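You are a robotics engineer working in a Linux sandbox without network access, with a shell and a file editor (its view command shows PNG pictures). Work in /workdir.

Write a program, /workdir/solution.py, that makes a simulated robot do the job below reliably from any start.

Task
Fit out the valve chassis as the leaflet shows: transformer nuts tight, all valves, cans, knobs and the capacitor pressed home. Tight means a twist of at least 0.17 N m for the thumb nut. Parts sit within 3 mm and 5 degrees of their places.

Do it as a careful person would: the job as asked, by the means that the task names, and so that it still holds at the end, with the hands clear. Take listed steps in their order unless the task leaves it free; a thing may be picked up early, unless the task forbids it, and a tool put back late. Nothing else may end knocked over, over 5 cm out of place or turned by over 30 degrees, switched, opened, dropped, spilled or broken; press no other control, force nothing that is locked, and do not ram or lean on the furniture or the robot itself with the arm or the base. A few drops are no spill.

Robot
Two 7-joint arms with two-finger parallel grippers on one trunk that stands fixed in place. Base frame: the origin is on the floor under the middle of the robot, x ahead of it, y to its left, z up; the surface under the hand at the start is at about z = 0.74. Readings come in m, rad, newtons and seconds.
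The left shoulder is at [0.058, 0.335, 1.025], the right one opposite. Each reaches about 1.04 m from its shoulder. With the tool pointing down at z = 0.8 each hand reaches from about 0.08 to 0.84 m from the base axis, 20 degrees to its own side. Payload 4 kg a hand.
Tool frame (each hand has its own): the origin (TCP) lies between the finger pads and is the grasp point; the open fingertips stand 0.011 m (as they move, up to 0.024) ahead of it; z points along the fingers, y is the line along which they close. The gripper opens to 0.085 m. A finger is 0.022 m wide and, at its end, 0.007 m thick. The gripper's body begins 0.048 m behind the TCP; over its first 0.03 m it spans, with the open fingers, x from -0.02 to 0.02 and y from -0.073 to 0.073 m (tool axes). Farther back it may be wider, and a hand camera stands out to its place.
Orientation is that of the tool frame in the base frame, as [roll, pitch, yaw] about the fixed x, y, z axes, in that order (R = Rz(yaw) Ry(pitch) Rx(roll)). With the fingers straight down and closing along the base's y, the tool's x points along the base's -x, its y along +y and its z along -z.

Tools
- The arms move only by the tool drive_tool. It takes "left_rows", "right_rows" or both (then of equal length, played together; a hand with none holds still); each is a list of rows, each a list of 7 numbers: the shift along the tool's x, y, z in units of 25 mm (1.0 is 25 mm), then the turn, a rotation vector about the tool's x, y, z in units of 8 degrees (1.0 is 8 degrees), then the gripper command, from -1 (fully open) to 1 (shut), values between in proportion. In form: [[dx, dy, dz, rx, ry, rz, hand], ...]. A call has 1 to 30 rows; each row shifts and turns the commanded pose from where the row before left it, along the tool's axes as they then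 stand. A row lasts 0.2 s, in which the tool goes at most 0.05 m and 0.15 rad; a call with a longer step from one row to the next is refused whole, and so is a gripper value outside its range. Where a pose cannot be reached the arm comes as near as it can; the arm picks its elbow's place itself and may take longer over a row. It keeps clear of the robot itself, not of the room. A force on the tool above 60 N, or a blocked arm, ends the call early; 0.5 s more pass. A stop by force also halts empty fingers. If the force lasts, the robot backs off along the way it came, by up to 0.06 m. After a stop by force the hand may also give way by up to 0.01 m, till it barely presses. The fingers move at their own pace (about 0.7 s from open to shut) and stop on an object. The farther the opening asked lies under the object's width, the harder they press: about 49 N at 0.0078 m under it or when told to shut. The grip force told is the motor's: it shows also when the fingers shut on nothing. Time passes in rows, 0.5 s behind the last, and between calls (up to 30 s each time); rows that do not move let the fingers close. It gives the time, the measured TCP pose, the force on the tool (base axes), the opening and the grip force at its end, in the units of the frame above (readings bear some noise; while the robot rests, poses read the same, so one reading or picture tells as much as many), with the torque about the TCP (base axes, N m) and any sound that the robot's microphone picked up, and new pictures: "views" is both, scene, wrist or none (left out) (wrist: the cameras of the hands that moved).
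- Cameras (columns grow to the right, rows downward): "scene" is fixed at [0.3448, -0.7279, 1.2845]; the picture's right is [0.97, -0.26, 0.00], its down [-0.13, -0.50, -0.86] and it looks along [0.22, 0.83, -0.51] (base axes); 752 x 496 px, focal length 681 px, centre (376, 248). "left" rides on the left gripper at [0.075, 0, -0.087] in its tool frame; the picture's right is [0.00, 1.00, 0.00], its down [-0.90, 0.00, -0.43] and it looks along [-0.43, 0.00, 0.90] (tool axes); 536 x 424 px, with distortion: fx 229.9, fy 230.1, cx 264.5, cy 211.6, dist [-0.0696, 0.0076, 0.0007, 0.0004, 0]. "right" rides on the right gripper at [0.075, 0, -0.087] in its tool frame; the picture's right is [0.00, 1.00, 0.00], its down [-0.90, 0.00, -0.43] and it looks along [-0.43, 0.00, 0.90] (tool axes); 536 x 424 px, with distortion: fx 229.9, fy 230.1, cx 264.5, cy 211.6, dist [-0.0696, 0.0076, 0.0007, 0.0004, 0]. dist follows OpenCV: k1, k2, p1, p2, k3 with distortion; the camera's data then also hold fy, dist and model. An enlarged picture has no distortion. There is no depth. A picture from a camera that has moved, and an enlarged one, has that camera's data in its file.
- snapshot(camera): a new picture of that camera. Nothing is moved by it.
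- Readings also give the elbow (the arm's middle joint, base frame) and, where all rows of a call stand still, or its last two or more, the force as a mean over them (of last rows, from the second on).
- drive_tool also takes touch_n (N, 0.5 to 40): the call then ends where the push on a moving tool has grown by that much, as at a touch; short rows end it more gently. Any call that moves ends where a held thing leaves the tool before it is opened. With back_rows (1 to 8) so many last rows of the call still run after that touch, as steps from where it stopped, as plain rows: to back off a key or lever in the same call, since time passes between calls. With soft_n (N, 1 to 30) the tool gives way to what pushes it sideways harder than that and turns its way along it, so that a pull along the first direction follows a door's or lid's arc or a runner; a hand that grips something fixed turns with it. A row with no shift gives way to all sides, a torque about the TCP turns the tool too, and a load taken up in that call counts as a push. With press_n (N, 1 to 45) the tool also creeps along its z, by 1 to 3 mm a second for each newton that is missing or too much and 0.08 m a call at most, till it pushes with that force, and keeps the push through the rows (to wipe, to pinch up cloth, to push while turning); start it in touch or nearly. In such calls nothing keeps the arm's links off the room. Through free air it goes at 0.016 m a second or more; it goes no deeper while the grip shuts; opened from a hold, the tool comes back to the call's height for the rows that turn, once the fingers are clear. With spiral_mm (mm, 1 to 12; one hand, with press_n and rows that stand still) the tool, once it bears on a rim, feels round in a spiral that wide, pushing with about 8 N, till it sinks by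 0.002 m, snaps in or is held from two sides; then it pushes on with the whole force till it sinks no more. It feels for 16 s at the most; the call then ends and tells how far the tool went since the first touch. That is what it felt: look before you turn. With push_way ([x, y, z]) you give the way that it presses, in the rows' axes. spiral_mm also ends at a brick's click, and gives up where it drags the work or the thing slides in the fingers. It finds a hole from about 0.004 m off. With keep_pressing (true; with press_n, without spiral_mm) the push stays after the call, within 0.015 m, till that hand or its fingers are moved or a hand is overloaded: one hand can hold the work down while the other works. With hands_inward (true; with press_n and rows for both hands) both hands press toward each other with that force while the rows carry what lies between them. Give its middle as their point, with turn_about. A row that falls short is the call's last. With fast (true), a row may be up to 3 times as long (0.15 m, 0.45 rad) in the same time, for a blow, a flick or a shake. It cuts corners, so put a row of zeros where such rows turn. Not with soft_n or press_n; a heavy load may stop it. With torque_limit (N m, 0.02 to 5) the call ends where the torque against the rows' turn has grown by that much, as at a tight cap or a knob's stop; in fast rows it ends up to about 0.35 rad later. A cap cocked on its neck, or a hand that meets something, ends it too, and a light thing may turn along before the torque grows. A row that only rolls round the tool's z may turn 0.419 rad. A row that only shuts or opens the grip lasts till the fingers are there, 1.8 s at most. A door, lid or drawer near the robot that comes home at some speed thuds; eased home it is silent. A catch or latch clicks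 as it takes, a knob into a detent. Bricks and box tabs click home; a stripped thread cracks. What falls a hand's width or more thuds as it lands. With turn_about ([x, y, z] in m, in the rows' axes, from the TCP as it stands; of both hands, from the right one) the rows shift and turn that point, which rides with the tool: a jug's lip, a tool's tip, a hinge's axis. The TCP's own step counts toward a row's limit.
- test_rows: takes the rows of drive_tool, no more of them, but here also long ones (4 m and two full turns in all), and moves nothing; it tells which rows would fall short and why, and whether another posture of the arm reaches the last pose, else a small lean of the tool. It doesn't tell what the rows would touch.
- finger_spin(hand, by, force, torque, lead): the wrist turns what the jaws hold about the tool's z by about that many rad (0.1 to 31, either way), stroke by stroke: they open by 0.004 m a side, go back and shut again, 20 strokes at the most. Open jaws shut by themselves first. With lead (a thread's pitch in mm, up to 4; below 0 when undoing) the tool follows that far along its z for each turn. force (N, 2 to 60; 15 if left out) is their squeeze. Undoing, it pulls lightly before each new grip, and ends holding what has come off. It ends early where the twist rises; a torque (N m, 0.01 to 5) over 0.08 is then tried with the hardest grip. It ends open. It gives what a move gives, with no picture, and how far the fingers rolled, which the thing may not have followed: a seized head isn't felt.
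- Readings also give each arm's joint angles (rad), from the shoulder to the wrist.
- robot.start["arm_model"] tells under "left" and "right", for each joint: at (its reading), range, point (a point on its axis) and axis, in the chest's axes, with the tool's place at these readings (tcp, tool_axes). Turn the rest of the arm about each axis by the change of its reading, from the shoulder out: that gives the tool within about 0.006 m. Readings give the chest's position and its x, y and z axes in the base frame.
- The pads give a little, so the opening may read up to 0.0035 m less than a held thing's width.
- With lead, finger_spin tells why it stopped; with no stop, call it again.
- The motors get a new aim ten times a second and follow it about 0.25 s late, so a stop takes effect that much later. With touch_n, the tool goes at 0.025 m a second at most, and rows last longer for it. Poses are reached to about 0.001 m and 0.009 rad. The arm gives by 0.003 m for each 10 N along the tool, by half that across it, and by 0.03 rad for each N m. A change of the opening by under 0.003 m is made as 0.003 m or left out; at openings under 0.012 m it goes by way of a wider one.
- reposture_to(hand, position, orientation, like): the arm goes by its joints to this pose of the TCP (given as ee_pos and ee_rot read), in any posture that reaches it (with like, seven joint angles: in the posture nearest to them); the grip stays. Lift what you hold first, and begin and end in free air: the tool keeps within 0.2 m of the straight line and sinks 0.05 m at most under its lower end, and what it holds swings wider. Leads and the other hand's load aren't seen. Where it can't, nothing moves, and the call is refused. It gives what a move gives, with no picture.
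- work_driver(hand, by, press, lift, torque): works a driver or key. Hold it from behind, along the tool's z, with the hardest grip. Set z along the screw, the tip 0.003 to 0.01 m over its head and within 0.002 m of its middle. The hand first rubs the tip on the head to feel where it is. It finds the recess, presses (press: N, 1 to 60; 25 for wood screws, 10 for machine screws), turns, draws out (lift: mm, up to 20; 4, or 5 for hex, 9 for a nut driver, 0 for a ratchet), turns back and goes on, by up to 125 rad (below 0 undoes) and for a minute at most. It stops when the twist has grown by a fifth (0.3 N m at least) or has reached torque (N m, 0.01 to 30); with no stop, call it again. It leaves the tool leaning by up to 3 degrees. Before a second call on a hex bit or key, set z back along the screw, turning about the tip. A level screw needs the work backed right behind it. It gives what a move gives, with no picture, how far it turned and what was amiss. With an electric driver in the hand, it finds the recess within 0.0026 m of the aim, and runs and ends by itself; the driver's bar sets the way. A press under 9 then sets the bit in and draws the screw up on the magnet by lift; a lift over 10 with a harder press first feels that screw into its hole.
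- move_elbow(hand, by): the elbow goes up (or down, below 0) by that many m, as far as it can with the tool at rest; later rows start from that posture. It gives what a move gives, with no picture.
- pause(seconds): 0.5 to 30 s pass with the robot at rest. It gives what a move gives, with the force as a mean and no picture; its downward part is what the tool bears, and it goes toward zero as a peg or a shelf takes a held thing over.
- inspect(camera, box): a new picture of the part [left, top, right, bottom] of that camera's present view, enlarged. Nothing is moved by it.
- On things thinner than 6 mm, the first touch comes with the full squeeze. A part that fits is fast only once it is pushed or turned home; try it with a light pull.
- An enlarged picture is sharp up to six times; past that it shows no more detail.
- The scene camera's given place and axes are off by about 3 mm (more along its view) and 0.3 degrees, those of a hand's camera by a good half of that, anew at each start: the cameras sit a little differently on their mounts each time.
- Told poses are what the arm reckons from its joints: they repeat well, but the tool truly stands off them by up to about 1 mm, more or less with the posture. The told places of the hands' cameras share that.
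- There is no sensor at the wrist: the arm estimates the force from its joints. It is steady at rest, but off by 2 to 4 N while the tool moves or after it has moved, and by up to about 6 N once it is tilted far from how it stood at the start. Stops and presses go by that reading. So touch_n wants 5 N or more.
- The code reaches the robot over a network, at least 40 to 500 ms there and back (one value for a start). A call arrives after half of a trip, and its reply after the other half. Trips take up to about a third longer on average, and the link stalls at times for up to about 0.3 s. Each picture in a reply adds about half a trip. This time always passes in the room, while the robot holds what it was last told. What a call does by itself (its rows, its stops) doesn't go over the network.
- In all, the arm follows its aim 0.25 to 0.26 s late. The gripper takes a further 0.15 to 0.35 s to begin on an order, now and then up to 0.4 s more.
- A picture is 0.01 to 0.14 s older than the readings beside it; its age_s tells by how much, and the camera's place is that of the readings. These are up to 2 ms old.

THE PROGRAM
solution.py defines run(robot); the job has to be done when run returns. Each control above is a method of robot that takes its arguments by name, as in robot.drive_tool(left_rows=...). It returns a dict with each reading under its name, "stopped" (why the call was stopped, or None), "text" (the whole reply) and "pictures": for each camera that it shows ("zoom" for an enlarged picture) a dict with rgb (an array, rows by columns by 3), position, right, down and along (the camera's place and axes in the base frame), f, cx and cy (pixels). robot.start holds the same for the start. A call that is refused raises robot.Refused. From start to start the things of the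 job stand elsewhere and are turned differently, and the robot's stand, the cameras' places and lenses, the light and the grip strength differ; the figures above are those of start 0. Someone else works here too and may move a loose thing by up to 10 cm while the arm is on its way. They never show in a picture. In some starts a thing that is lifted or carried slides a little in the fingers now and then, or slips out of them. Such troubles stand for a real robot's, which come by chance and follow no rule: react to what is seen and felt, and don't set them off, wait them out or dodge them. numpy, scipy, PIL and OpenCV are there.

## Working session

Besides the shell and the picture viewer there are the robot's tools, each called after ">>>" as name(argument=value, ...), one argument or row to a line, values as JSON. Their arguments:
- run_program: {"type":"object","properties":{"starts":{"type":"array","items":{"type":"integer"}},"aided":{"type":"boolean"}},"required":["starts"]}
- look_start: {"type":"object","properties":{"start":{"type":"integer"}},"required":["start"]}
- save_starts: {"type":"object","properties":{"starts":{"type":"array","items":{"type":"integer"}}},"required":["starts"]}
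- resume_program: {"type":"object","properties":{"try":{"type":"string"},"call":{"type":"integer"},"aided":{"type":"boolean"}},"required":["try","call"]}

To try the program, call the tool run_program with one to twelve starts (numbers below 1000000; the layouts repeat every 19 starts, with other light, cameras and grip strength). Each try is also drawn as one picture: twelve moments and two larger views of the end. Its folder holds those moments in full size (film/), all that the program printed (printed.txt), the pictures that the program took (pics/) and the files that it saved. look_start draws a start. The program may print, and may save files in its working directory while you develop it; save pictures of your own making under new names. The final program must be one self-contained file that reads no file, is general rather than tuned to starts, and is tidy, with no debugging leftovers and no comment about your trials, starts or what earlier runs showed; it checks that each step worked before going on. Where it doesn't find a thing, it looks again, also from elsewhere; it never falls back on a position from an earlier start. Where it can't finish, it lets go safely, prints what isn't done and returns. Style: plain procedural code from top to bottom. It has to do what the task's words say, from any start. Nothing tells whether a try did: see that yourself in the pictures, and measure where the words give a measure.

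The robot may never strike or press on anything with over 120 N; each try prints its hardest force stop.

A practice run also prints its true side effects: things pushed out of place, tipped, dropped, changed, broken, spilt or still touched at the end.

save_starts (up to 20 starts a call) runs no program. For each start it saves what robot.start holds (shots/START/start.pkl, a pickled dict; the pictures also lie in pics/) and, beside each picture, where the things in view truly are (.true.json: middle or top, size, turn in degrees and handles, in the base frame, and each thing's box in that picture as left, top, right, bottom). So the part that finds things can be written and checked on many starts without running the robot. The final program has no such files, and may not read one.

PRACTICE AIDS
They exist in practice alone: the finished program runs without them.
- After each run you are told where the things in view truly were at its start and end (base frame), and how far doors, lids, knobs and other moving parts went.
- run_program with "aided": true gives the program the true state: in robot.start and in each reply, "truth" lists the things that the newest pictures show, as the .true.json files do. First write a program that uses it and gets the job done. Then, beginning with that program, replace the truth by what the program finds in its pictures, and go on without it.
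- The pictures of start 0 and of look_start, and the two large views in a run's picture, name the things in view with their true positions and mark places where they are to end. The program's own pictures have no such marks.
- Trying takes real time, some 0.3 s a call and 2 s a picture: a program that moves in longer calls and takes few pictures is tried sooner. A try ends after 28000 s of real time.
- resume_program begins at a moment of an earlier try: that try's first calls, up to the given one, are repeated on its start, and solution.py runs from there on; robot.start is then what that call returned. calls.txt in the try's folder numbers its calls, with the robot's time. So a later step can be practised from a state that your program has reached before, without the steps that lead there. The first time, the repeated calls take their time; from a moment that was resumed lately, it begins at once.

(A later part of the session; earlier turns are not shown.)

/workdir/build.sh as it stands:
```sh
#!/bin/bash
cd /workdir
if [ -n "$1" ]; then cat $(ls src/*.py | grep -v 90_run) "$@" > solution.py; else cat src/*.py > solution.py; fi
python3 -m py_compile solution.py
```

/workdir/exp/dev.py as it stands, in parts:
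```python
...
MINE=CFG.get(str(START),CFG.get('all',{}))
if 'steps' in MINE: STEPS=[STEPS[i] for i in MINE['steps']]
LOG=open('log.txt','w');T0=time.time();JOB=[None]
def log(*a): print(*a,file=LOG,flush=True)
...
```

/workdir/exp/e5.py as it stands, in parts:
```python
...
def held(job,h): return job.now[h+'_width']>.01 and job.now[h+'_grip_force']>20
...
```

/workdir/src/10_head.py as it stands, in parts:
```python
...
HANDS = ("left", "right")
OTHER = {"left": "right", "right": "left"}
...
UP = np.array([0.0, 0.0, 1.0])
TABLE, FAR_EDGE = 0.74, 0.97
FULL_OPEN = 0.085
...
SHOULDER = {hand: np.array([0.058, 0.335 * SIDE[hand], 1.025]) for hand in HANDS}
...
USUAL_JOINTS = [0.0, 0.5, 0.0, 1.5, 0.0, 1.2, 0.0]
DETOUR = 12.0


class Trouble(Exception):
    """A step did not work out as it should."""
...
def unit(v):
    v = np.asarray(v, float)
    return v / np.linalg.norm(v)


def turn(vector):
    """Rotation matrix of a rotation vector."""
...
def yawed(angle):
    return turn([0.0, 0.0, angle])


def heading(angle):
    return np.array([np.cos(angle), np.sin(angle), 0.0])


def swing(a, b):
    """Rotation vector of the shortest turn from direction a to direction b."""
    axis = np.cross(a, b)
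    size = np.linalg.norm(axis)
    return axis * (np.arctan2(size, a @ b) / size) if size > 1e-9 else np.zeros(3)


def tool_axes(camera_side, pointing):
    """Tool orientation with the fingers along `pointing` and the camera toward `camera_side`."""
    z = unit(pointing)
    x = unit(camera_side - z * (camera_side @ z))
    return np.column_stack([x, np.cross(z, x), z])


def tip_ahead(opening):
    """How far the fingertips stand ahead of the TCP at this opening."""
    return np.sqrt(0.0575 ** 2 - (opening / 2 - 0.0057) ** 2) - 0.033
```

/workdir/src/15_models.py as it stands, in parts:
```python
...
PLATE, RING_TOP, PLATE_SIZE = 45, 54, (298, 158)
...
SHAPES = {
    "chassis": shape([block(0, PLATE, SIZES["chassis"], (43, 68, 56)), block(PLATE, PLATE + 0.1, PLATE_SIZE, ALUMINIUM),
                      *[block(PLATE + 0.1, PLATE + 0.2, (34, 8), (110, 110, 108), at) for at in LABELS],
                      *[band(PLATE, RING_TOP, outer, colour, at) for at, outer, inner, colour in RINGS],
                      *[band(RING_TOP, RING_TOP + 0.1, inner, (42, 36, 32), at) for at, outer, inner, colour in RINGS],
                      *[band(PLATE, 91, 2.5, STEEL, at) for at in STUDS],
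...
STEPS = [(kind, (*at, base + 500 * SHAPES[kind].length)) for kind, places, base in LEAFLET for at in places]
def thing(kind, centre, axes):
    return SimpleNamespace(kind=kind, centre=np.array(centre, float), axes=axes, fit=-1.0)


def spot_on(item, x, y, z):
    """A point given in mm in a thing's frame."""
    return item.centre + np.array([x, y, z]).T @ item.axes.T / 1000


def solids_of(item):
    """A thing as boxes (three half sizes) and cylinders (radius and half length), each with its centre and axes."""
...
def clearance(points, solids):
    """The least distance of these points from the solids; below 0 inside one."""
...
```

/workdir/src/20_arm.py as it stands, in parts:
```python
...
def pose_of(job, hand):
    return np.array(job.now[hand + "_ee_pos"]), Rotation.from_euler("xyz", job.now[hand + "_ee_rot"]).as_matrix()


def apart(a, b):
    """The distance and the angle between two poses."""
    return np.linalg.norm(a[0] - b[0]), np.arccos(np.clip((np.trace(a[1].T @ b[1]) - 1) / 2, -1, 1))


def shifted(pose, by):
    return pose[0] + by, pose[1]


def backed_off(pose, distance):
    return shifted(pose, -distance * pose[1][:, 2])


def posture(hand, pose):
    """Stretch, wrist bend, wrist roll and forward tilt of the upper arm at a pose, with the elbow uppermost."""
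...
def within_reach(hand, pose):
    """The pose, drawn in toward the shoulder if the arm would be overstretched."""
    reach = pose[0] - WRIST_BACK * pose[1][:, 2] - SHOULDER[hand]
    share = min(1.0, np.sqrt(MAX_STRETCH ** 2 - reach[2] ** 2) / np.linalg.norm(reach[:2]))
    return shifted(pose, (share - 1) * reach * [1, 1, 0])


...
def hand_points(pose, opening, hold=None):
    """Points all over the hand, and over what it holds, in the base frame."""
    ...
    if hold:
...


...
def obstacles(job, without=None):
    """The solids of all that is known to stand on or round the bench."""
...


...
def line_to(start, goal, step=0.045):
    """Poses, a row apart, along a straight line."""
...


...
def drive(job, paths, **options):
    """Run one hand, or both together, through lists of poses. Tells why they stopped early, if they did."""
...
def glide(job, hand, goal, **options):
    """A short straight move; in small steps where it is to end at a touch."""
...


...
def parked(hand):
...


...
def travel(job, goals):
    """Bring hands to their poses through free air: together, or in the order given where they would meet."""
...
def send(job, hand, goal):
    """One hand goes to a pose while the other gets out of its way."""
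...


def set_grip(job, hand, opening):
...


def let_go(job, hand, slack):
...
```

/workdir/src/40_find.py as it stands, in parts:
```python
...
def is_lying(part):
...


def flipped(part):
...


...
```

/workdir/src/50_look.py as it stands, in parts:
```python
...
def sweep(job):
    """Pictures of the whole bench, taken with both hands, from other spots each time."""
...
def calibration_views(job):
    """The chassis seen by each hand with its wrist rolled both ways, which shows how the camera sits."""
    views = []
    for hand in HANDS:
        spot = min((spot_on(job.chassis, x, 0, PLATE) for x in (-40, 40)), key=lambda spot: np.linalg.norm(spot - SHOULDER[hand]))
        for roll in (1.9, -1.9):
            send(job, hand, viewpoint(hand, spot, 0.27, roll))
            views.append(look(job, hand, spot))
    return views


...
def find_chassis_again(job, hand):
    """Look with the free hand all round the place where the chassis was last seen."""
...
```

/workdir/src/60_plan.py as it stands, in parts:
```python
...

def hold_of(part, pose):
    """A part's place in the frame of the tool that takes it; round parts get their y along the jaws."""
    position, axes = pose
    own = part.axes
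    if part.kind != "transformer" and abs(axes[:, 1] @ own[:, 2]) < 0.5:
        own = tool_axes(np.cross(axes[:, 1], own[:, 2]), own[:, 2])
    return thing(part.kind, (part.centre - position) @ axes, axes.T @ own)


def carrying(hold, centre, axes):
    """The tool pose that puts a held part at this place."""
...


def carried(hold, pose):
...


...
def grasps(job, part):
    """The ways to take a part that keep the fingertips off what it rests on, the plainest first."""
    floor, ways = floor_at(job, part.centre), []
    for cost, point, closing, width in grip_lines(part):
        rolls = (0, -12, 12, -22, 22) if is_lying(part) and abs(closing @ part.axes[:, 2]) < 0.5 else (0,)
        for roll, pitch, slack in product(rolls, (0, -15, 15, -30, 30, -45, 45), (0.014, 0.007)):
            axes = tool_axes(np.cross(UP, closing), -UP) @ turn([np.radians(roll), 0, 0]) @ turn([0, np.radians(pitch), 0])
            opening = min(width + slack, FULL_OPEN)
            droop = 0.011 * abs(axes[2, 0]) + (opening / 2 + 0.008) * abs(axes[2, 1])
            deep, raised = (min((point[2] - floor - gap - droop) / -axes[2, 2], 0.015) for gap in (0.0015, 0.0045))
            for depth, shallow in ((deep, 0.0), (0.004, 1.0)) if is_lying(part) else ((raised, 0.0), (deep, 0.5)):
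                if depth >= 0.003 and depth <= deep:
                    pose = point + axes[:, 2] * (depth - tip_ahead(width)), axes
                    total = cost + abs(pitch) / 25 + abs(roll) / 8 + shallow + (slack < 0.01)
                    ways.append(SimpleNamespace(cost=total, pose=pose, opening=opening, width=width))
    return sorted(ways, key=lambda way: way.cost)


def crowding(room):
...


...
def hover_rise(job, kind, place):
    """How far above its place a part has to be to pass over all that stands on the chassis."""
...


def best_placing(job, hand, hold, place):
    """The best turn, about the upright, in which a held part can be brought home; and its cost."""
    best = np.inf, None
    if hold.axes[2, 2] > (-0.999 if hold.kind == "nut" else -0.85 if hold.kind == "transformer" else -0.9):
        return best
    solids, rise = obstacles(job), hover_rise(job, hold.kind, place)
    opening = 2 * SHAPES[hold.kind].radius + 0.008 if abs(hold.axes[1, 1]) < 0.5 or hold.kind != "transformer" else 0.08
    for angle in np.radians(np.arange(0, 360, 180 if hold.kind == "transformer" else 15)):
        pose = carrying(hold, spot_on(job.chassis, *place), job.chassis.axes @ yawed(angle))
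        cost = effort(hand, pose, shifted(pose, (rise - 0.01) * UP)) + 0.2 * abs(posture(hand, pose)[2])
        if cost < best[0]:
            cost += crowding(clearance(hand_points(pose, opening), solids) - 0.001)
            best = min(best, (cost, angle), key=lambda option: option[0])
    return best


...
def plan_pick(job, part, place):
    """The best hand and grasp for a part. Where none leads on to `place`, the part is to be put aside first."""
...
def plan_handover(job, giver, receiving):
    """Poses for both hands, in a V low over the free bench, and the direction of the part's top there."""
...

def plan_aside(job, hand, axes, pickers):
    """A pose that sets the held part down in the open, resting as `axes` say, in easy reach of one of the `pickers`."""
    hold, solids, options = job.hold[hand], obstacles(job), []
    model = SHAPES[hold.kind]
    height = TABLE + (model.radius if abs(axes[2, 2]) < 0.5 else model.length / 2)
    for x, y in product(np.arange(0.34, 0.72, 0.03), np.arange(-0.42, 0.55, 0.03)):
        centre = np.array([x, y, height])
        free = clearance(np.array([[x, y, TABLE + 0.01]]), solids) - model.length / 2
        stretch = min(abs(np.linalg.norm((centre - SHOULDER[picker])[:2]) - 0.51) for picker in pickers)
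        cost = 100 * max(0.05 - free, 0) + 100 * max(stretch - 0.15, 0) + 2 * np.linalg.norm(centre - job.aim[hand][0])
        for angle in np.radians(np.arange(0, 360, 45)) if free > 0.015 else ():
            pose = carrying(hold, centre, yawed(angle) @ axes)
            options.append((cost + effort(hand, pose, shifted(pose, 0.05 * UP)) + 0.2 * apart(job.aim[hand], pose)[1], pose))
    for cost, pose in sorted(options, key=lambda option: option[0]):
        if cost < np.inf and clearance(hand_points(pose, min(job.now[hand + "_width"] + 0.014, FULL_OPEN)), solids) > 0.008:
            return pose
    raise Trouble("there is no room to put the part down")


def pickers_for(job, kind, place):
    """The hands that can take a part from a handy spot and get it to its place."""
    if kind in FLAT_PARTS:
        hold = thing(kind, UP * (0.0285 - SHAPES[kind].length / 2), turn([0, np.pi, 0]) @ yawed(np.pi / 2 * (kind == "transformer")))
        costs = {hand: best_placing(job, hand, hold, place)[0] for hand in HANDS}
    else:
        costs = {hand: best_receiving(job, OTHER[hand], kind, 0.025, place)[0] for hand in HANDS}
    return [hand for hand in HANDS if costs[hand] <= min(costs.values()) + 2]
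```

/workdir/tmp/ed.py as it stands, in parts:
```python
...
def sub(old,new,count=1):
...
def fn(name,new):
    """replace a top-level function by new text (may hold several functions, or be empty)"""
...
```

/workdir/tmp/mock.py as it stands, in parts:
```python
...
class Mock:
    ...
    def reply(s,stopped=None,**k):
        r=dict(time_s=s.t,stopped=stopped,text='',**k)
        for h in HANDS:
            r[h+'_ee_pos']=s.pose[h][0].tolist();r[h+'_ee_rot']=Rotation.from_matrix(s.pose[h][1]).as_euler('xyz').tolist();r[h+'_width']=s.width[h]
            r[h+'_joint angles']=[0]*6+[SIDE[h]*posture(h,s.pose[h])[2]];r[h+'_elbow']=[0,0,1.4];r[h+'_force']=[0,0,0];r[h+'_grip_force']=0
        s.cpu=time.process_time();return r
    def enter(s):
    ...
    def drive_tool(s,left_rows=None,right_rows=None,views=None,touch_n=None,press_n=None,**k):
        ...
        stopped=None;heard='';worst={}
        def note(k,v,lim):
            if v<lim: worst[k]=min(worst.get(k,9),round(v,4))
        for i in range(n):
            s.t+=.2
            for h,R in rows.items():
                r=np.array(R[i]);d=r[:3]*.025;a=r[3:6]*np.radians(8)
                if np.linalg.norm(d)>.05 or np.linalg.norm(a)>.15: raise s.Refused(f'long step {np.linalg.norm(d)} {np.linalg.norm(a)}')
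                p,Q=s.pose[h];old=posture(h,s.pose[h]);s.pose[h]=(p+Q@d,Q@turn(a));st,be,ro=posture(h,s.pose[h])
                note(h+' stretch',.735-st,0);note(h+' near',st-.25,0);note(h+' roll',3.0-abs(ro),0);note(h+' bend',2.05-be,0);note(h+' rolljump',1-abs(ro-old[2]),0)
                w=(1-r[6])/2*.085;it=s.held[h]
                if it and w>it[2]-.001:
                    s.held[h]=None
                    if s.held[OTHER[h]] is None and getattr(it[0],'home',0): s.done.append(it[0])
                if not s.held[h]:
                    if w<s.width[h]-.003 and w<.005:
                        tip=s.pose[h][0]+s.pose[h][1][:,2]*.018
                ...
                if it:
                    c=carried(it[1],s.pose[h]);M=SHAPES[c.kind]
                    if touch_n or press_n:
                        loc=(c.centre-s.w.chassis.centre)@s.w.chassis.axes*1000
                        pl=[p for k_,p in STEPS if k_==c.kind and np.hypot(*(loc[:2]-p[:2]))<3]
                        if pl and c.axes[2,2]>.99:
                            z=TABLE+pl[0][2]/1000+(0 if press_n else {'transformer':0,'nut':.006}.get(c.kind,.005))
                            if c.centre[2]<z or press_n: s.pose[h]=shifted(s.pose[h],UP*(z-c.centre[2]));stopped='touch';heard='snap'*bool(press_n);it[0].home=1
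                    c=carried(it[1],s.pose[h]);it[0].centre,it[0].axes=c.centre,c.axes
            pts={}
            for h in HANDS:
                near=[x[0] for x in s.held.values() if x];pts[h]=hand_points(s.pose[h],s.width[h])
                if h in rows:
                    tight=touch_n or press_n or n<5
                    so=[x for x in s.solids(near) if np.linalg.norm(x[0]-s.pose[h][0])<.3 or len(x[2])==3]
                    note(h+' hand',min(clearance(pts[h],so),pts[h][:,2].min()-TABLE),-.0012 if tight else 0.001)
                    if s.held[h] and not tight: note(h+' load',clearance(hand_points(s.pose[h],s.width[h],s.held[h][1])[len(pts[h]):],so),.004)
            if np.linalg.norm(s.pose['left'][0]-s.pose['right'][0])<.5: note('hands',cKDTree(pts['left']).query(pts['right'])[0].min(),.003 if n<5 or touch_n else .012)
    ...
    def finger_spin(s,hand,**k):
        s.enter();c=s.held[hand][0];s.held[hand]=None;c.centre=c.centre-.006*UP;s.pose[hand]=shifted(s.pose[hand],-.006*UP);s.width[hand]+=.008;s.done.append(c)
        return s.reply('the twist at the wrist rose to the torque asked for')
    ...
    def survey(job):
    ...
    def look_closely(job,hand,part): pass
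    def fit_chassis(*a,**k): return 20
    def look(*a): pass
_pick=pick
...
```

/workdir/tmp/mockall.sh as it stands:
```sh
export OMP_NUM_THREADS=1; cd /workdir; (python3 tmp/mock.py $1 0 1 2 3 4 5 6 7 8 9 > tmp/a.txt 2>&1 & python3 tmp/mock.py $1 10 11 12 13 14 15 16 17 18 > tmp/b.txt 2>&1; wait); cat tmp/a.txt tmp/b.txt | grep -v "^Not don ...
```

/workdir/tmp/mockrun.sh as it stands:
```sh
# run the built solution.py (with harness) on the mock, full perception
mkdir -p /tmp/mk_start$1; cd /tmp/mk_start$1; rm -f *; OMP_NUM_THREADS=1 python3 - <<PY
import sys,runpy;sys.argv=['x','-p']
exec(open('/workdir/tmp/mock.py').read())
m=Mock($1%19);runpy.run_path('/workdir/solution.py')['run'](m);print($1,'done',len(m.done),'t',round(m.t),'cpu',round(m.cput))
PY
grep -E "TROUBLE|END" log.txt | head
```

```bash
cd /workdir && cp -r src tmp/src_ctx4 && cat > src/70_act.py <<'EOF'

# ---------------------------------------------------------------- handling parts

def heard(job, sound):
    return sound in job.now.get("heard", "")


def close_on(job, hand, width):
    """Shut the jaws. Tells whether they hold something of this width; if not, they open again and back off."""
    if -0.0033 < set_grip(job, hand, 0.0) - width < 0.0012:
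        return True
    let_go(job, hand, max(width + 0.01 - job.now[hand + "_width"], 0.006))
    glide(job, hand, backed_off(job.aim[hand], 0.05))
    return False


def feel_toward(job, hand, goal):
    """Go gently to a pose; if something is in the way, back out."""
    start = job.aim[hand]
    if glide(job, hand, goal, touch_n=10) and apart(job.aim[hand], goal)[0] > 0.004:
        glide(job, hand, start)
        raise Trouble("something is in the way of the fingers")


def take_hold(job, hand, part, rest):
    """Note how a part sits in the jaws, and how it would rest if it were put down."""
    job.hold[hand] = hold_of(part, pose_of(job, hand))
    job.hold[hand].rest = rest


def pick(job, plan, place):
    """Look at the part from above its grasp, choose the grasp again by what is seen, and lift the part."""
    part = plan.part
    for _ in range(4):
        job.opening[plan.hand] = plan.way.opening
        send(job, plan.hand, plan.hover)
        look_closely(job, plan.hand, part)
        plan = plan_pick(job, part, place)
        if plan.cost == np.inf:
            raise Trouble(f"there is no room for the fingers round the {part.kind}")
        if np.max(np.divide(apart(job.aim[plan.hand], plan.hover), (0.025, 0.3))) < 1:
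            break
    else:
        raise Trouble(f"the {part.kind} looks different each time")
    hand, pose = plan.hand, plan.way.pose
    job.opening[hand] = plan.way.opening
    job.failed_grasps.append(pose)
    glide(job, hand, backed_off(pose, 0.035))
    feel_toward(job, hand, pose)
    if not close_on(job, hand, plan.way.width):
        job.ghosts.append(part)
        raise Trouble(f"the jaws did not close on a {part.kind}")
    job.failed_grasps.pop()
    job.loose = [other for other in job.loose if other is not part]
    take_hold(job, hand, part, carried(plan.hold, pose).axes)
    glide(job, hand, shifted(pose, 0.025 * UP))
    return plan


def put_aside(job, hand, pickers):
    """Set the held part down on the bench."""
    hold, pose = job.hold[hand], plan_aside(job, hand, pickers)
    send(job, hand, shifted(pose, 0.03 * UP))
    glide(job, hand, shifted(pose, -0.012 * UP), touch_n=7)
    let_go(job, hand, 0.014)
    job.loose.append(carried(hold, pose))
    withdraw(job, hand, 0.05)


def hand_over(job, giver, receiving):
    """The other hand takes the part over its top. Both pairs of jaws centre it, one across the other."""
    taker, model = OTHER[giver], SHAPES[receiving.kind]
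    giving, taking, top = plan_handover(job, giver, receiving)
    job.opening[taker] = 2 * model.radius + 0.015
    travel(job, {giver: giving, taker: shifted(taking, (model.dome + 0.05) * top)})
    feel_toward(job, taker, taking)
    if not close_on(job, taker, 2 * model.radius):
        raise Trouble(f"the other hand did not get hold of the {receiving.kind}")
    take_hold(job, taker, carried(job.hold[giver], pose_of(job, giver)), np.eye(3))
    let_go(job, giver, 0.02)
    glide(job, giver, backed_off(giving, 0.06))


# ---------------------------------------------------------------- fitting parts

def approach(job, hand, place):
    """Carry the held part over its place and measure the chassis from there. Gives the tool's pose with the part home."""
    hold = job.hold[hand]
    rise = hover_rise(job, hold.kind, place) * UP
    for _ in range(3):
        angle = best_placing(job, hand, hold, place)[1]
        if angle is None:
            raise Trouble(f"the place of the {hold.kind} is out of reach")
        planned = carrying(hold, spot_on(job.chassis, *place), job.chassis.axes @ yawed(angle))
        send(job, hand, within_reach(hand, shifted(planned, rise)))
        view = look(job, hand, spot_on(job.chassis, *place[:2], PLATE), zoom=1.15)
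        if fit_chassis(job, [view], 0.008, [carried(hold, pose_of(job, hand))]) < 2:
            find_chassis_again(job, OTHER[hand])
            continue
        home = carrying(hold, spot_on(job.chassis, *place), job.chassis.axes @ yawed(angle))
        glide(job, hand, within_reach(hand, shifted(home, rise)))
        return home
    raise Trouble("the chassis is not where it was")


def height_above(job, hand, home):
    return job.now[hand + "_ee_pos"][2] - home[0][2]


def lower(job, hand, home, entry, force):
    """Go down till the part, which may first touch `entry` above its home, bears on something."""
    glide(job, hand, within_reach(hand, shifted(home, (entry + 0.012) * UP)))
    glide(job, hand, shifted(home, -0.012 * UP), touch_n=force)


def push(job, hand, way, force, rows, **options):
    """Press with this force. Unless the call ends in a stop, the arm's aim is left beyond the tool by the arm's give."""
    if not drive(job, {hand: [job.aim[hand]] * rows}, press_n=force, push_way=(way @ job.aim[hand][1]).tolist(), **options):
        job.give = way * max(job.now[hand + "_force"][2], 0) / ARM_STIFFNESS


def press(job, hand, force):
    """Press down, slanting toward the shoulder against the arm's outward give. Tells whether something snapped in."""
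    push(job, hand, unit(PRESS_SLANT * unit((SHOULDER[hand] - job.aim[hand][0]) * [1, 1, 0]) - UP), force, 5)
    return heard(job, "snap")


def withdraw(job, hand, rise):
    """Go straight up from where the tool stands."""
    start = pose_of(job, hand)
    job.aim[hand], job.give = shifted(job.aim[hand], job.give), np.zeros(3)
    drive(job, {hand: [start] + line_to(start, within_reach(hand, shifted(start, rise * UP)), 0.025)})
    job.aim[hand] = pose_of(job, hand)


def drop_over_stud(job, hand, home, entry, seated, force):
    """Lower a part over its stud, feeling round for it till the part is no more than `seated` above its home."""
    for _ in range(3):
        lower(job, hand, home, entry, force)
        if height_above(job, hand, home) > seated:
            push(job, hand, -UP, 10, 3, spiral_mm=3)
        if height_above(job, hand, home) < seated + 0.005:
            return
        withdraw(job, hand, 0.015)
    raise Trouble(f"the {job.hold[hand].kind} does not go over its stud")


def seat_transformer(job, hand, home):
    drop_over_stud(job, hand, home, 0.046, 0.011, 12)
    let_go(job, hand, 0.01)


def screw_on_nut(job, hand, home):
    """Set the nut on its stud, take it again by its upper part and run it down till it is tight."""
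    drop_over_stud(job, hand, home, 0.011, 0.009, 6)
    x, y, _ = carried(job.hold[hand], pose_of(job, hand)).centre
    let_go(job, hand, 0.008)
    withdraw(job, hand, 0.003)
    height = TABLE + 0.0906 + tip_ahead(0.025)
    glide(job, hand, (np.array([x, y, height]), home[1]))
    for _ in range(6):
        job.now = job.robot.finger_spin(hand=hand, by=20, force=15, torque=0.25, lead=0.8)
        job.aim[hand], job.opening[hand] = pose_of(job, hand), job.now[hand + "_width"]
        descent = height - job.aim[hand][0][2]
        if "twist" in (job.now["stopped"] or "") and descent > 0.002:
            return
        if "nothing" in (job.now["stopped"] or ""):
            break
        if descent > 0.0045:
            glide(job, hand, shifted(job.aim[hand], (descent - 0.004) * UP))
    let_go(job, hand, 0.034 - job.now[hand + "_width"])
    raise Trouble("the nut did not run down its stud")


def press_on_top(job, hand, home):
    """Let the part stand in its socket's mouth and press it with the fingertips, harder than the jaws could hold it."""
    model, part = SHAPES[job.hold[hand].kind], carried(job.hold[hand], home)
    let_go(job, hand, 0.008)
    withdraw(job, hand, 0.03 + model.dome)
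    set_grip(job, hand, model.dome)
    tips = np.array([-0.011 * np.clip(home[1][2, 0] / 0.1, -1, 1), 0, tip_ahead(model.dome)])
    lower(job, hand, (part.centre + (model.length / 2 - 0.13 * model.dome) * UP - home[1] @ tips, home[1]), 0.002, 6)
    if not heard(job, "snap") and not press(job, hand, 45):
        raise Trouble(f"the {part.kind} does not snap in")


def press_home(job, hand, home):
    """Press the held part in, trying all round its place if it doesn't snap in at once."""
    hold, tries = job.hold[hand], []
    entry = {"screening can": 0.054, "knob": 0.012}.get(hold.kind, 0.0065)
    for offset in [np.zeros(3)] + [0.0022 * heading(angle) for angle in np.radians([0, 180, 60, 240, 120, 300])]:
        goal = shifted(home, home[1] @ offset * [1, 1, 0])
        lower(job, hand, goal, entry, 6)
        if hold.kind == "screening can" and height_above(job, hand, home) > 0.03:
            job.hold[hand].axes, job.hold[hand].rest = flipped(hold).axes, turn([np.pi, 0, 0])
            raise Trouble("the screening can does not go over its valve")
        if heard(job, "snap") or press(job, hand, GRIP_SHARE * job.now[hand + "_grip_force"]):
            return let_go(job, hand, 0.008)
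        if hold.kind == "screening can":
            return press_on_top(job, hand, home)
        tries.append((height_above(job, hand, home), goal))
        withdraw(job, hand, 0.01)
    deepest, goal = min(tries, key=lambda each: each[0])
    if deepest > max(height for height, _ in tries) - 0.0005:
        raise Trouble(f"the {hold.kind} does not find its socket")
    lower(job, hand, goal, entry, 6)
    press_on_top(job, hand, goal)


def install(job, hand, place):
    kind = job.hold[hand].kind
    home = approach(job, hand, place)
    try:
        {"transformer": seat_transformer, "nut": screw_on_nut}.get(kind, press_home)(job, hand, home)
    finally:
        withdraw(job, hand, max(hover_rise(job, kind, place) - height_above(job, hand, home), 0.01))
    if heard(job, "pop"):
        raise Trouble(f"the {kind} came out again")
    job.fitted.append((kind, place))
EOF
cat > src/90_run.py <<'EOF'


# ---------------------------------------------------------------- the job

def choose_pick(job, kind, place):
    """The easiest part of this kind, or else a neighbour that has to go first; and the place that it is meant for."""
    parts = [part for part in job.loose if part.kind == kind]
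    if not parts:
        raise Trouble(f"no loose {kind} is to be seen")
    neighbours = [other for other in job.loose
                  if other.kind != kind and any(clearance(part.centre[None], solids_of(other)) < 0.06 for part in parts)]
    for choice, goal in ((parts, place), (neighbours, None)):
        plans = [plan for plan in (plan_pick(job, part, goal) for part in choice) if plan.cost < np.inf]
        if plans:
            return min(plans, key=lambda plan: plan.cost), goal
    raise Trouble(f"there is no room for the fingers round the {kind}")


def fit_part(job, kind, place):
    """Fetch a part of this kind, by way of a handier spot if need be, and fit it at its place."""
    for _ in range(5):
        plan = pick(job, *choose_pick(job, kind, place))
        if plan.aside:
            put_aside(job, plan.hand, pickers_for(job, kind, place))
            continue
        if plan.receiving:
            hand_over(job, plan.hand, plan.receiving)
        return install(job, OTHER[plan.hand] if plan.receiving else plan.hand, place)
    raise Trouble(f"no grasp brings the {kind} to its place")


def free_hands(job):
    """Put down whatever the hands still hold."""
    for hand in HANDS:
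        if job.hold[hand]:
            put_aside(job, hand, HANDS)


def run(robot):
    job = SimpleNamespace(robot=robot, now=robot.start, chassis=None, furniture=[], loose=[], fitted=[], views=[], wall=0.67,
                          ghosts=[], failed_grasps=[], sweeps=0, calibrated=False, mount={hand: np.zeros(6) for hand in HANDS},
                          hold=dict.fromkeys(HANDS), opening=dict.fromkeys(HANDS, FULL_OPEN), give=np.zeros(3))
    job.aim = {hand: pose_of(job, hand) for hand in HANDS}
    unsure, setbacks = True, 0
    while len(job.fitted) < len(STEPS) and setbacks < 8:
        try:
            if unsure:
                free_hands(job)
                survey(job)
            fit_part(job, *STEPS[len(job.fitted)])
            unsure, setbacks = False, 0
        except (Trouble, robot.Refused) as trouble:
            print(f"Setback: {trouble}.")
            unsure, setbacks = True, setbacks + 1
    for kind, _ in STEPS[len(job.fitted):]:
        print(f"Not done: {kind}.")
    try:
        free_hands(job)
        travel(job, {hand: parked(hand) for hand in HANDS})
    except (Trouble, robot.Refused) as trouble:
        print(f"The hands are not clear: {trouble}.")
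EOF
cat > /tmp/e.py <<'EOF'
exec(open('/workdir/tmp/ed.py').read())
sub("DETOUR = 12.0\n","ARM_STIFFNESS, PRESS_SLANT, GRIP_SHARE = 1500, 0.25, 0.66\nDETOUR = 12.0\n")
fn("hold_of",'''
def hold_of(part, pose):
    """A part's place in the frame of the tool that takes it. The jaws centre it and turn it square to themselves."""
    position, axes = pose
    own = axes.T @ part.axes
    if part.kind != "transformer" and abs(own[1, 2]) < 0.5:
        own = tool_axes(np.cross([0, 1, 0], own[:, 2]), own[:, 2])
    across = own[:, np.abs(own[1]).argmax()]
    return thing(part.kind, (part.centre - position) @ axes * [1, 0, 1], turn(swing(across, np.round(across[1]) * np.array([0, 1, 0]))) @ own)
''')
sub("""            deep, raised = (min((point[2] - floor - gap - droop) / -axes[2, 2], 0.015) for gap in (0.0015, 0.0045))
            for depth, shallow in ((deep, 0.0), (0.004, 1.0)) if is_lying(part) else ((raised, 0.0), (deep, 0.5)):
                if depth >= 0.003 and depth <= deep:
                    pose = point + axes[:, 2] * (depth - tip_ahead(width)), axes
                    total = cost + abs(pitch) / 25 + abs(roll) / 8 + shallow + (slack < 0.01)
""","""            deep = min((point[2] - floor - 0.0015 - droop) / -axes[2, 2], 0.015 if is_lying(part) else 0.022)
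            for depth, shallow in ((deep, 0.0), (0.004 if is_lying(part) else 0.6 * deep, 1.0)):
                if 0.003 <= depth <= deep:
                    pose = point + axes[:, 2] * (depth - tip_ahead(width)), axes
                    failures = sum(np.max(np.divide(apart(pose, failed), (0.006, 0.15))) < 1 for failed in job.failed_grasps)
                    total = cost + abs(pitch) / 25 + abs(roll) / 8 + shallow + (slack < 0.01) + 3 * failures
""")
sub("""            cost += crowding(clearance(hand_points(pose, opening), solids) - 0.001)
""","""            cost += crowding(clearance(hand_points(shifted(pose, 0.006 * (hold.kind == "nut") * UP), opening), solids) - 0.001)
""")
sub('''def plan_aside(job, hand, axes, pickers):
    """A pose that sets the held part down in the open, resting as `axes` say, in easy reach of one of the `pickers`."""
    hold, solids, options = job.hold[hand], obstacles(job), []
    model = SHAPES[hold.kind]
''','''def plan_aside(job, hand, pickers):
    """A pose that sets the held part down in the open, in easy reach of one of the `pickers`."""
    hold, solids, options = job.hold[hand], obstacles(job), []
    model, axes = SHAPES[hold.kind], hold.rest
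''')
sub("(0.0285 - SHAPES[kind].length / 2)","(0.0255 - SHAPES[kind].length / 2)")
sub("""    for hand in HANDS:
        job.hold[hand], job.opening[hand] = None, 0.06
    views = sweep(job)""","""    job.opening = dict.fromkeys(HANDS, 0.06)
    views = sweep(job)""")
EOF
python3 /tmp/e.py
python3 - <<'EOF'
s=open('/workdir/tmp/mock.py').read()
s=s.replace("st,be,ro=posture(h,s.pose[h])","st,be,ro,ti=posture(h,s.pose[h])").replace("def look(*a): pass","def look(*a,**k): pass")
s=s.replace("r[h+'_grip_force']=0","r[h+'_grip_force']=55")
s=s.replace("s.enter();c=s.held[hand][0];s.held[hand]=None;c.centre=c.centre-.006*UP;s.pose[hand]=shifted(s.pose[hand],-.006*UP);s.width[hand]+=.008;s.done.append(c)","s.enter();c=s.done[-1];c.centre=c.centre-.006*UP;s.pose[hand]=shifted(s.pose[hand],-.0048*UP)")
open('/workdir/tmp/mock.py','w').write(s)
EOF
./build.sh && time bash tmp/mockall.sh
```

```text
Setback: the small valve does not find its socket.
0 done 18 t 767 cpu 52 calls 342 talRh9 smaRA14
    [10] put_aside: {'right hand': -0.0105}
    [10] put_aside>let_go>set_grip: {'right hand': -0.0097}
    [10] put_aside>withdraw: {'right hand': -0.0097}
    [10] install>withdraw: {'left load': -0.002}
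    [10] free_hands>put_aside>let_go>set_grip: {'left hand': -0.0055}
    [10] free_hands>put_aside>withdraw: {'left hand': -0.0055}
Setback: the jaws did not close on a nut.
Setback: there is no room for the fingers round the nut.
1 done 2 t 123 cpu 6 calls 59 nutLA13 knoLA13 coiLA13
    [2] put_aside: {'left hand': -0.0105}
    [2] put_aside>let_go>set_grip: {'left hand': -0.0093}
    [2] put_aside>withdraw: {'left hand': -0.0093}
    [2] put_aside: {'left hand': -0.011}
    [2] put_aside>let_go>set_grip: {'left hand': -0.0098}
    [2] put_aside>withdraw: {'left hand': -0.0098}
    [2] put_aside: {'left hand': -0.0106}
    [2] put_aside>let_go>set_grip: {'left hand': -0.0093}
2 done 17 t 698 cpu 46 calls 308 smaLh6 scrRh6 scrRA13
    [13] put_aside: {'right hand': -0.0106}
    [13] put_aside>let_go>set_grip: {'right hand': -0.0093}
    [13] put_aside>withdraw: {'right hand': -0.0093}
    [13] install>press_home>press_on_top>let_go>set_grip: {'left hand': -0.0085}
    [13] install>press_home>press_on_top>withdraw: {'left hand': -0.0085}
    [13] install>withdraw: {'left load': -0.0051}
    [13] hand_over>travel: {'left hand': -0.0006}
    [14] install>approach>travel: {'left hand': 0.0007}
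Setback: the capacitor does not find its socket.
Setback: the small valve does not find its socket.
3 done 18 t 884 cpu 72 calls 393 capLA15 talRh6 talRh8 smaRA13
    [3] put_aside: {'left hand': -0.0108}
    [3] put_aside>let_go>set_grip: {'left hand': -0.0065}
    [3] put_aside>withdraw: {'left hand': -0.0065}
    [3] free_hands>put_aside>let_go>set_grip: {'left hand': -0.0055}
    [3] free_hands>put_aside>withdraw: {'left hand': -0.0055}
    [10] put_aside: {'right hand': -0.0105}
    [10] put_aside>let_go>set_grip: {'right hand': -0.0097}
    [10] put_aside>withdraw: {'right hand': -0.0097}
Setback: the tall valve does not find its socket.
4 done 18 t 755 cpu 33 calls 343 talRA17 smaRh6 smaLh8
    [7] put_aside: {'right hand': -0.0108}
    [7] put_aside>let_go>set_grip: {'right hand': -0.0061}
    [7] put_aside>withdraw: {'right hand': -0.0061}
    [7] install>withdraw: {'left load': -0.0006}
    [7] free_hands>put_aside>let_go>set_grip: {'left hand': -0.0055}
    [7] free_hands>put_aside>withdraw: {'left hand': -0.0055}
5 done 18 t 692 cpu 42 calls 299 larRh6 talLh7 smaRh6 scrRh7 coiLh8
    [8] install>withdraw: {'hands': 0.004}
Setback: the coil can does not find its socket.
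6 done 18 t 755 cpu 46 calls 340 scrRh7 coiLA16
    [14] hand_over>travel: {'right hand': -0.0004}
    [15] put_aside: {'left hand': -0.0107}
    [15] put_aside>let_go>set_grip: {'left hand': -0.0074}
    [15] put_aside>withdraw: {'left hand': -0.0074}
    [15] install>withdraw: {'right load': -0.0085}
    [15] free_hands>put_aside>let_go>set_grip: {'right hand': -0.0055}
    [15] free_hands>put_aside>withdraw: {'right hand': -0.0055}
Setback: the coil can does not find its socket.
7 done 18 t 800 cpu 58 calls 357 scrRA13 coiLA16
    [13] put_aside: {'right hand': -0.0106}
    [13] put_aside>let_go>set_grip: {'right hand': -0.0094}
    [13] put_aside>withdraw: {'right hand': -0.0094}
    [13] install>press_home>press_on_top>let_go>set_grip: {'left hand': -0.0085}
    [13] install>press_home>press_on_top>withdraw: {'left hand': -0.0085}
    [13] install>withdraw: {'left load': -0.0107}
    [15] put_aside>travel: {'left hand': -0.0084, 'left load': 0.0025}
    [15] put_aside: {'left hand': -0.0107}
Setback: the small valve does not find its socket.
Setback: the coil can does not find its socket.
8 done 18 t 949 cpu 44 calls 441 talRh7 smaRA14 smaRA15 coiLA14
    [9] put_aside: {'right hand': -0.0105}
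    [9] put_aside>let_go>set_grip: {'right hand': -0.0097}
    [9] put_aside>withdraw: {'right hand': -0.0097}
    [9] install>withdraw: {'left load': -0.002}
    [9] free_hands>put_aside>let_go>set_grip: {'left hand': -0.0055}
    [9] free_hands>put_aside>withdraw: {'left hand': -0.0055}
    [10] put_aside: {'right hand': -0.0107}
    [10] put_aside>let_go>set_grip: {'right hand': -0.0076}
9 done 18 t 660 cpu 38 calls 291 smaRh7 scrRh6
    [11] hand_over>travel: {'left hand': -0.0002}
Setback: the coil can does not find its socket.
10 done 18 t 744 cpu 31 calls 337 larRh10 scrLh6 coiLA14
    [15] put_aside: {'left hand': -0.0106}
    [15] put_aside>let_go>set_grip: {'left hand': -0.0094}
    [15] put_aside>withdraw: {'left hand': -0.0094}
    [15] install>withdraw: {'right load': -0.0085}
    [15] free_hands>put_aside>let_go>set_grip: {'right hand': -0.0055}
    [15] free_hands>put_aside>withdraw: {'right hand': -0.0055}
11 done 18 t 673 cpu 37 calls 295
Setback: the coil can does not find its socket.
12 done 18 t 759 cpu 32 calls 343 capLh8 smaRh7 coiLh8 coiLA14
    [15] put_aside: {'left hand': -0.0106}
    [15] put_aside>let_go>set_grip: {'left hand': -0.0094}
    [15] put_aside>withdraw: {'left hand': -0.0094}
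    [15] install>withdraw: {'right load': -0.0085}
    [15] free_hands>put_aside>let_go>set_grip: {'right hand': -0.0055}
    [15] free_hands>put_aside>withdraw: {'right hand': -0.0055}
Setback: the small valve does not find its socket.
13 done 17 t 805 cpu 51 calls 357 talRh6 smaRA13 scrRA14
    [10] put_aside: {'right hand': -0.0105}
    [10] put_aside>let_go>set_grip: {'right hand': -0.0097}
    [10] put_aside>withdraw: {'right hand': -0.0097}
    [10] install>withdraw: {'right load': -0.0051}
    [10] free_hands>put_aside>let_go>set_grip: {'right hand': -0.0055}
    [10] free_hands>put_aside>withdraw: {'right hand': -0.0055}
    [13] put_aside: {'right hand': -0.0106}
    [13] put_aside>let_go>set_grip: {'right hand': -0.0094}
Setback: the large valve does not find its socket.
Setback: the tall valve does not find its socket.
Setback: the small valve does not find its socket.
14 done 18 t 928 cpu 45 calls 435 larRA14 talRA13 smaRA18
    [4] put_aside: {'right hand': -0.0106}
    [4] put_aside>let_go>set_grip: {'right hand': -0.009}
    [4] put_aside>withdraw: {'right hand': -0.009}
    [4] install>withdraw: {'left load': -0.0085}
    [4] free_hands>put_aside>let_go>set_grip: {'left hand': -0.0055}
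    [4] free_hands>put_aside>withdraw: {'left hand': -0.0055}
    [7] put_aside: {'right hand': -0.0105}
    [7] put_aside>let_go>set_grip: {'right hand': -0.0096}
Setback: the jaws did not close on a nut.
Setback: there is no room for the fingers round the nut.
15 done 1 t 87 cpu 3 calls 42 nutLA13 nutLA13
    [1] put_aside: {'left hand': -0.0105}
    [1] put_aside>let_go>set_grip: {'left hand': -0.0093}
    [1] put_aside>withdraw: {'left hand': -0.0093}
    [1] put_aside: {'left hand': -0.0105}
    [1] put_aside>let_go>set_grip: {'left hand': -0.0093}
    [1] put_aside>withdraw: {'left hand': -0.0093}
Setback: the jaws did not close on a nut.
Setback: there is no room for the fingers round the nut.
16 done 2 t 97 cpu 3 calls 43 nutLA13
    [2] put_aside: {'left hand': -0.0105}
    [2] put_aside>let_go>set_grip: {'left hand': -0.0093}
    [2] put_aside>withdraw: {'left hand': -0.0093}
Setback: the tall valve does not find its socket.
Setback: the small valve does not find its socket.
17 done 18 t 862 cpu 44 calls 395 traL6 capLh6 talLA16 smaRh6 smaRA19
    [7] put_aside: {'left hand': -0.0108}
    [7] put_aside>let_go>set_grip: {'left hand': -0.0061}
    [7] put_aside>withdraw: {'left hand': -0.0061}
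    [7] install>withdraw: {'right load': -0.0078}
    [7] free_hands>put_aside>let_go>set_grip: {'right hand': -0.0055}
    [7] free_hands>put_aside>withdraw: {'right hand': -0.0055}
    [10] put_aside: {'right hand': -0.0107}
    [10] put_aside>let_go>set_grip: {'right hand': -0.0076}
Setback: the jaws did not close on a nut.
Setback: there is no room for the fingers round the nut.
18 done 2 t 85 cpu 3 calls 41 nutLA13
    [2] put_aside: {'left hand': -0.0105}
    [2] put_aside>let_go>set_grip: {'left hand': -0.0094}
    [2] put_aside>withdraw: {'left hand': -0.0094}
real	8m9.887s
user	12m50.225s
sys	0m3.368s
```

```bash
cd /workdir && python3 - <<'EOF'
s=open('/workdir/tmp/mock.py').read()
old="                    c=carried(it[1],s.pose[h]);it[0].centre,it[0].axes=c.centre,c.axes\n"
new="""                        low=c.centre[2]-(M.radius if is_lying(c) else M.length/2)
                        if low<TABLE-.0005: s.pose[h]=shifted(s.pose[h],UP*(TABLE-low));stopped='touch'
"""+old
if 'low<TABLE' not in s: s=s.replace(old,new)
open('/workdir/tmp/mock.py','w').write(s)
s=open('/workdir/exp/dev.py').read()
if "'weak'" not in s: s=s.replace("LOG=open(","if 'weak' in MINE: GRIP_SHARE=MINE['weak']\nif 'slant' in MINE: PRESS_SLANT=MINE['slant']\nLOG=open(")
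open('/workdir/exp/dev.py','w').write(s)
EOF
cat > exp/cfg.json <<'EOF'
{"38":{"steps":[16,17,8,11,14,5,9]},
 "41":{"steps":[0,1,2,3]},
 "43":{"steps":[14,4,16,3,8,11],"weak":0.15},
 "44":{"steps":[16,5,8,11,4,15,3],"slant":0.15}}
EOF
./build.sh src/90_run.py exp/dev.py && (bash tmp/mockrun.sh 41 & bash tmp/mockrun.sh 44; wait) 2>&1 | cut -c1-200 | tail
```

```text
41 done 4 t 208 cpu 26
END real 28
Setback: the coil can does not find its socket.
44 done 7 t 461 cpu 44
!!! TROUBLE the coil can does not find its socket
END real 48
```

```bash
cd /tmp/mk_start44 && grep -E "before|after|picked|STEP" log.txt | grep -E "coil|STEP" | cut -c1-200 | tail -14
```

```text
=== STEP 0 knob call 35 real 20
=== STEP 1 tall valve call 49 real 21
=== STEP 2 small valve call 68 real 24
=== STEP 3 screening can call 87 real 26
=== STEP 4 large valve call 107 real 28
=== STEP 5 coil can call 126 real 29
  before coil can [0.4821 0.1806 0.753 ] ax[0.54 0.84 0.  ] fit 0.97
  after  coil can [0.4822 0.1806 0.753 ] ax[0.54 0.84 0.  ] fit 0.97
  picked right cost 1.0 way 0.0 aside False hold coil can [ 0.013  -0.      0.0125] ax[ 1. -0. -0.] fit -1.00 recv coil can [-0.     0.     0.026] ax[ 0.  0. -1.] fit -1.00
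=== STEP 5 coil can call 202 real 44
  before coil can [0.7   0.21  0.768] ax[-0. -0. -1.] fit 0.99
  after  coil can [0.7   0.21  0.768] ax[-0. -0. -1.] fit 0.99
  picked left cost 2.9 way 1.8 aside False hold coil can [-0.0177  0.      0.0197] ax[-0.71  0.    0.71] fit -1.00 recv coil can [-0.     0.     0.026] ax[ 0.  0. -1.] fit -1.00
=== STEP 6 capacitor call 222 real 46
```

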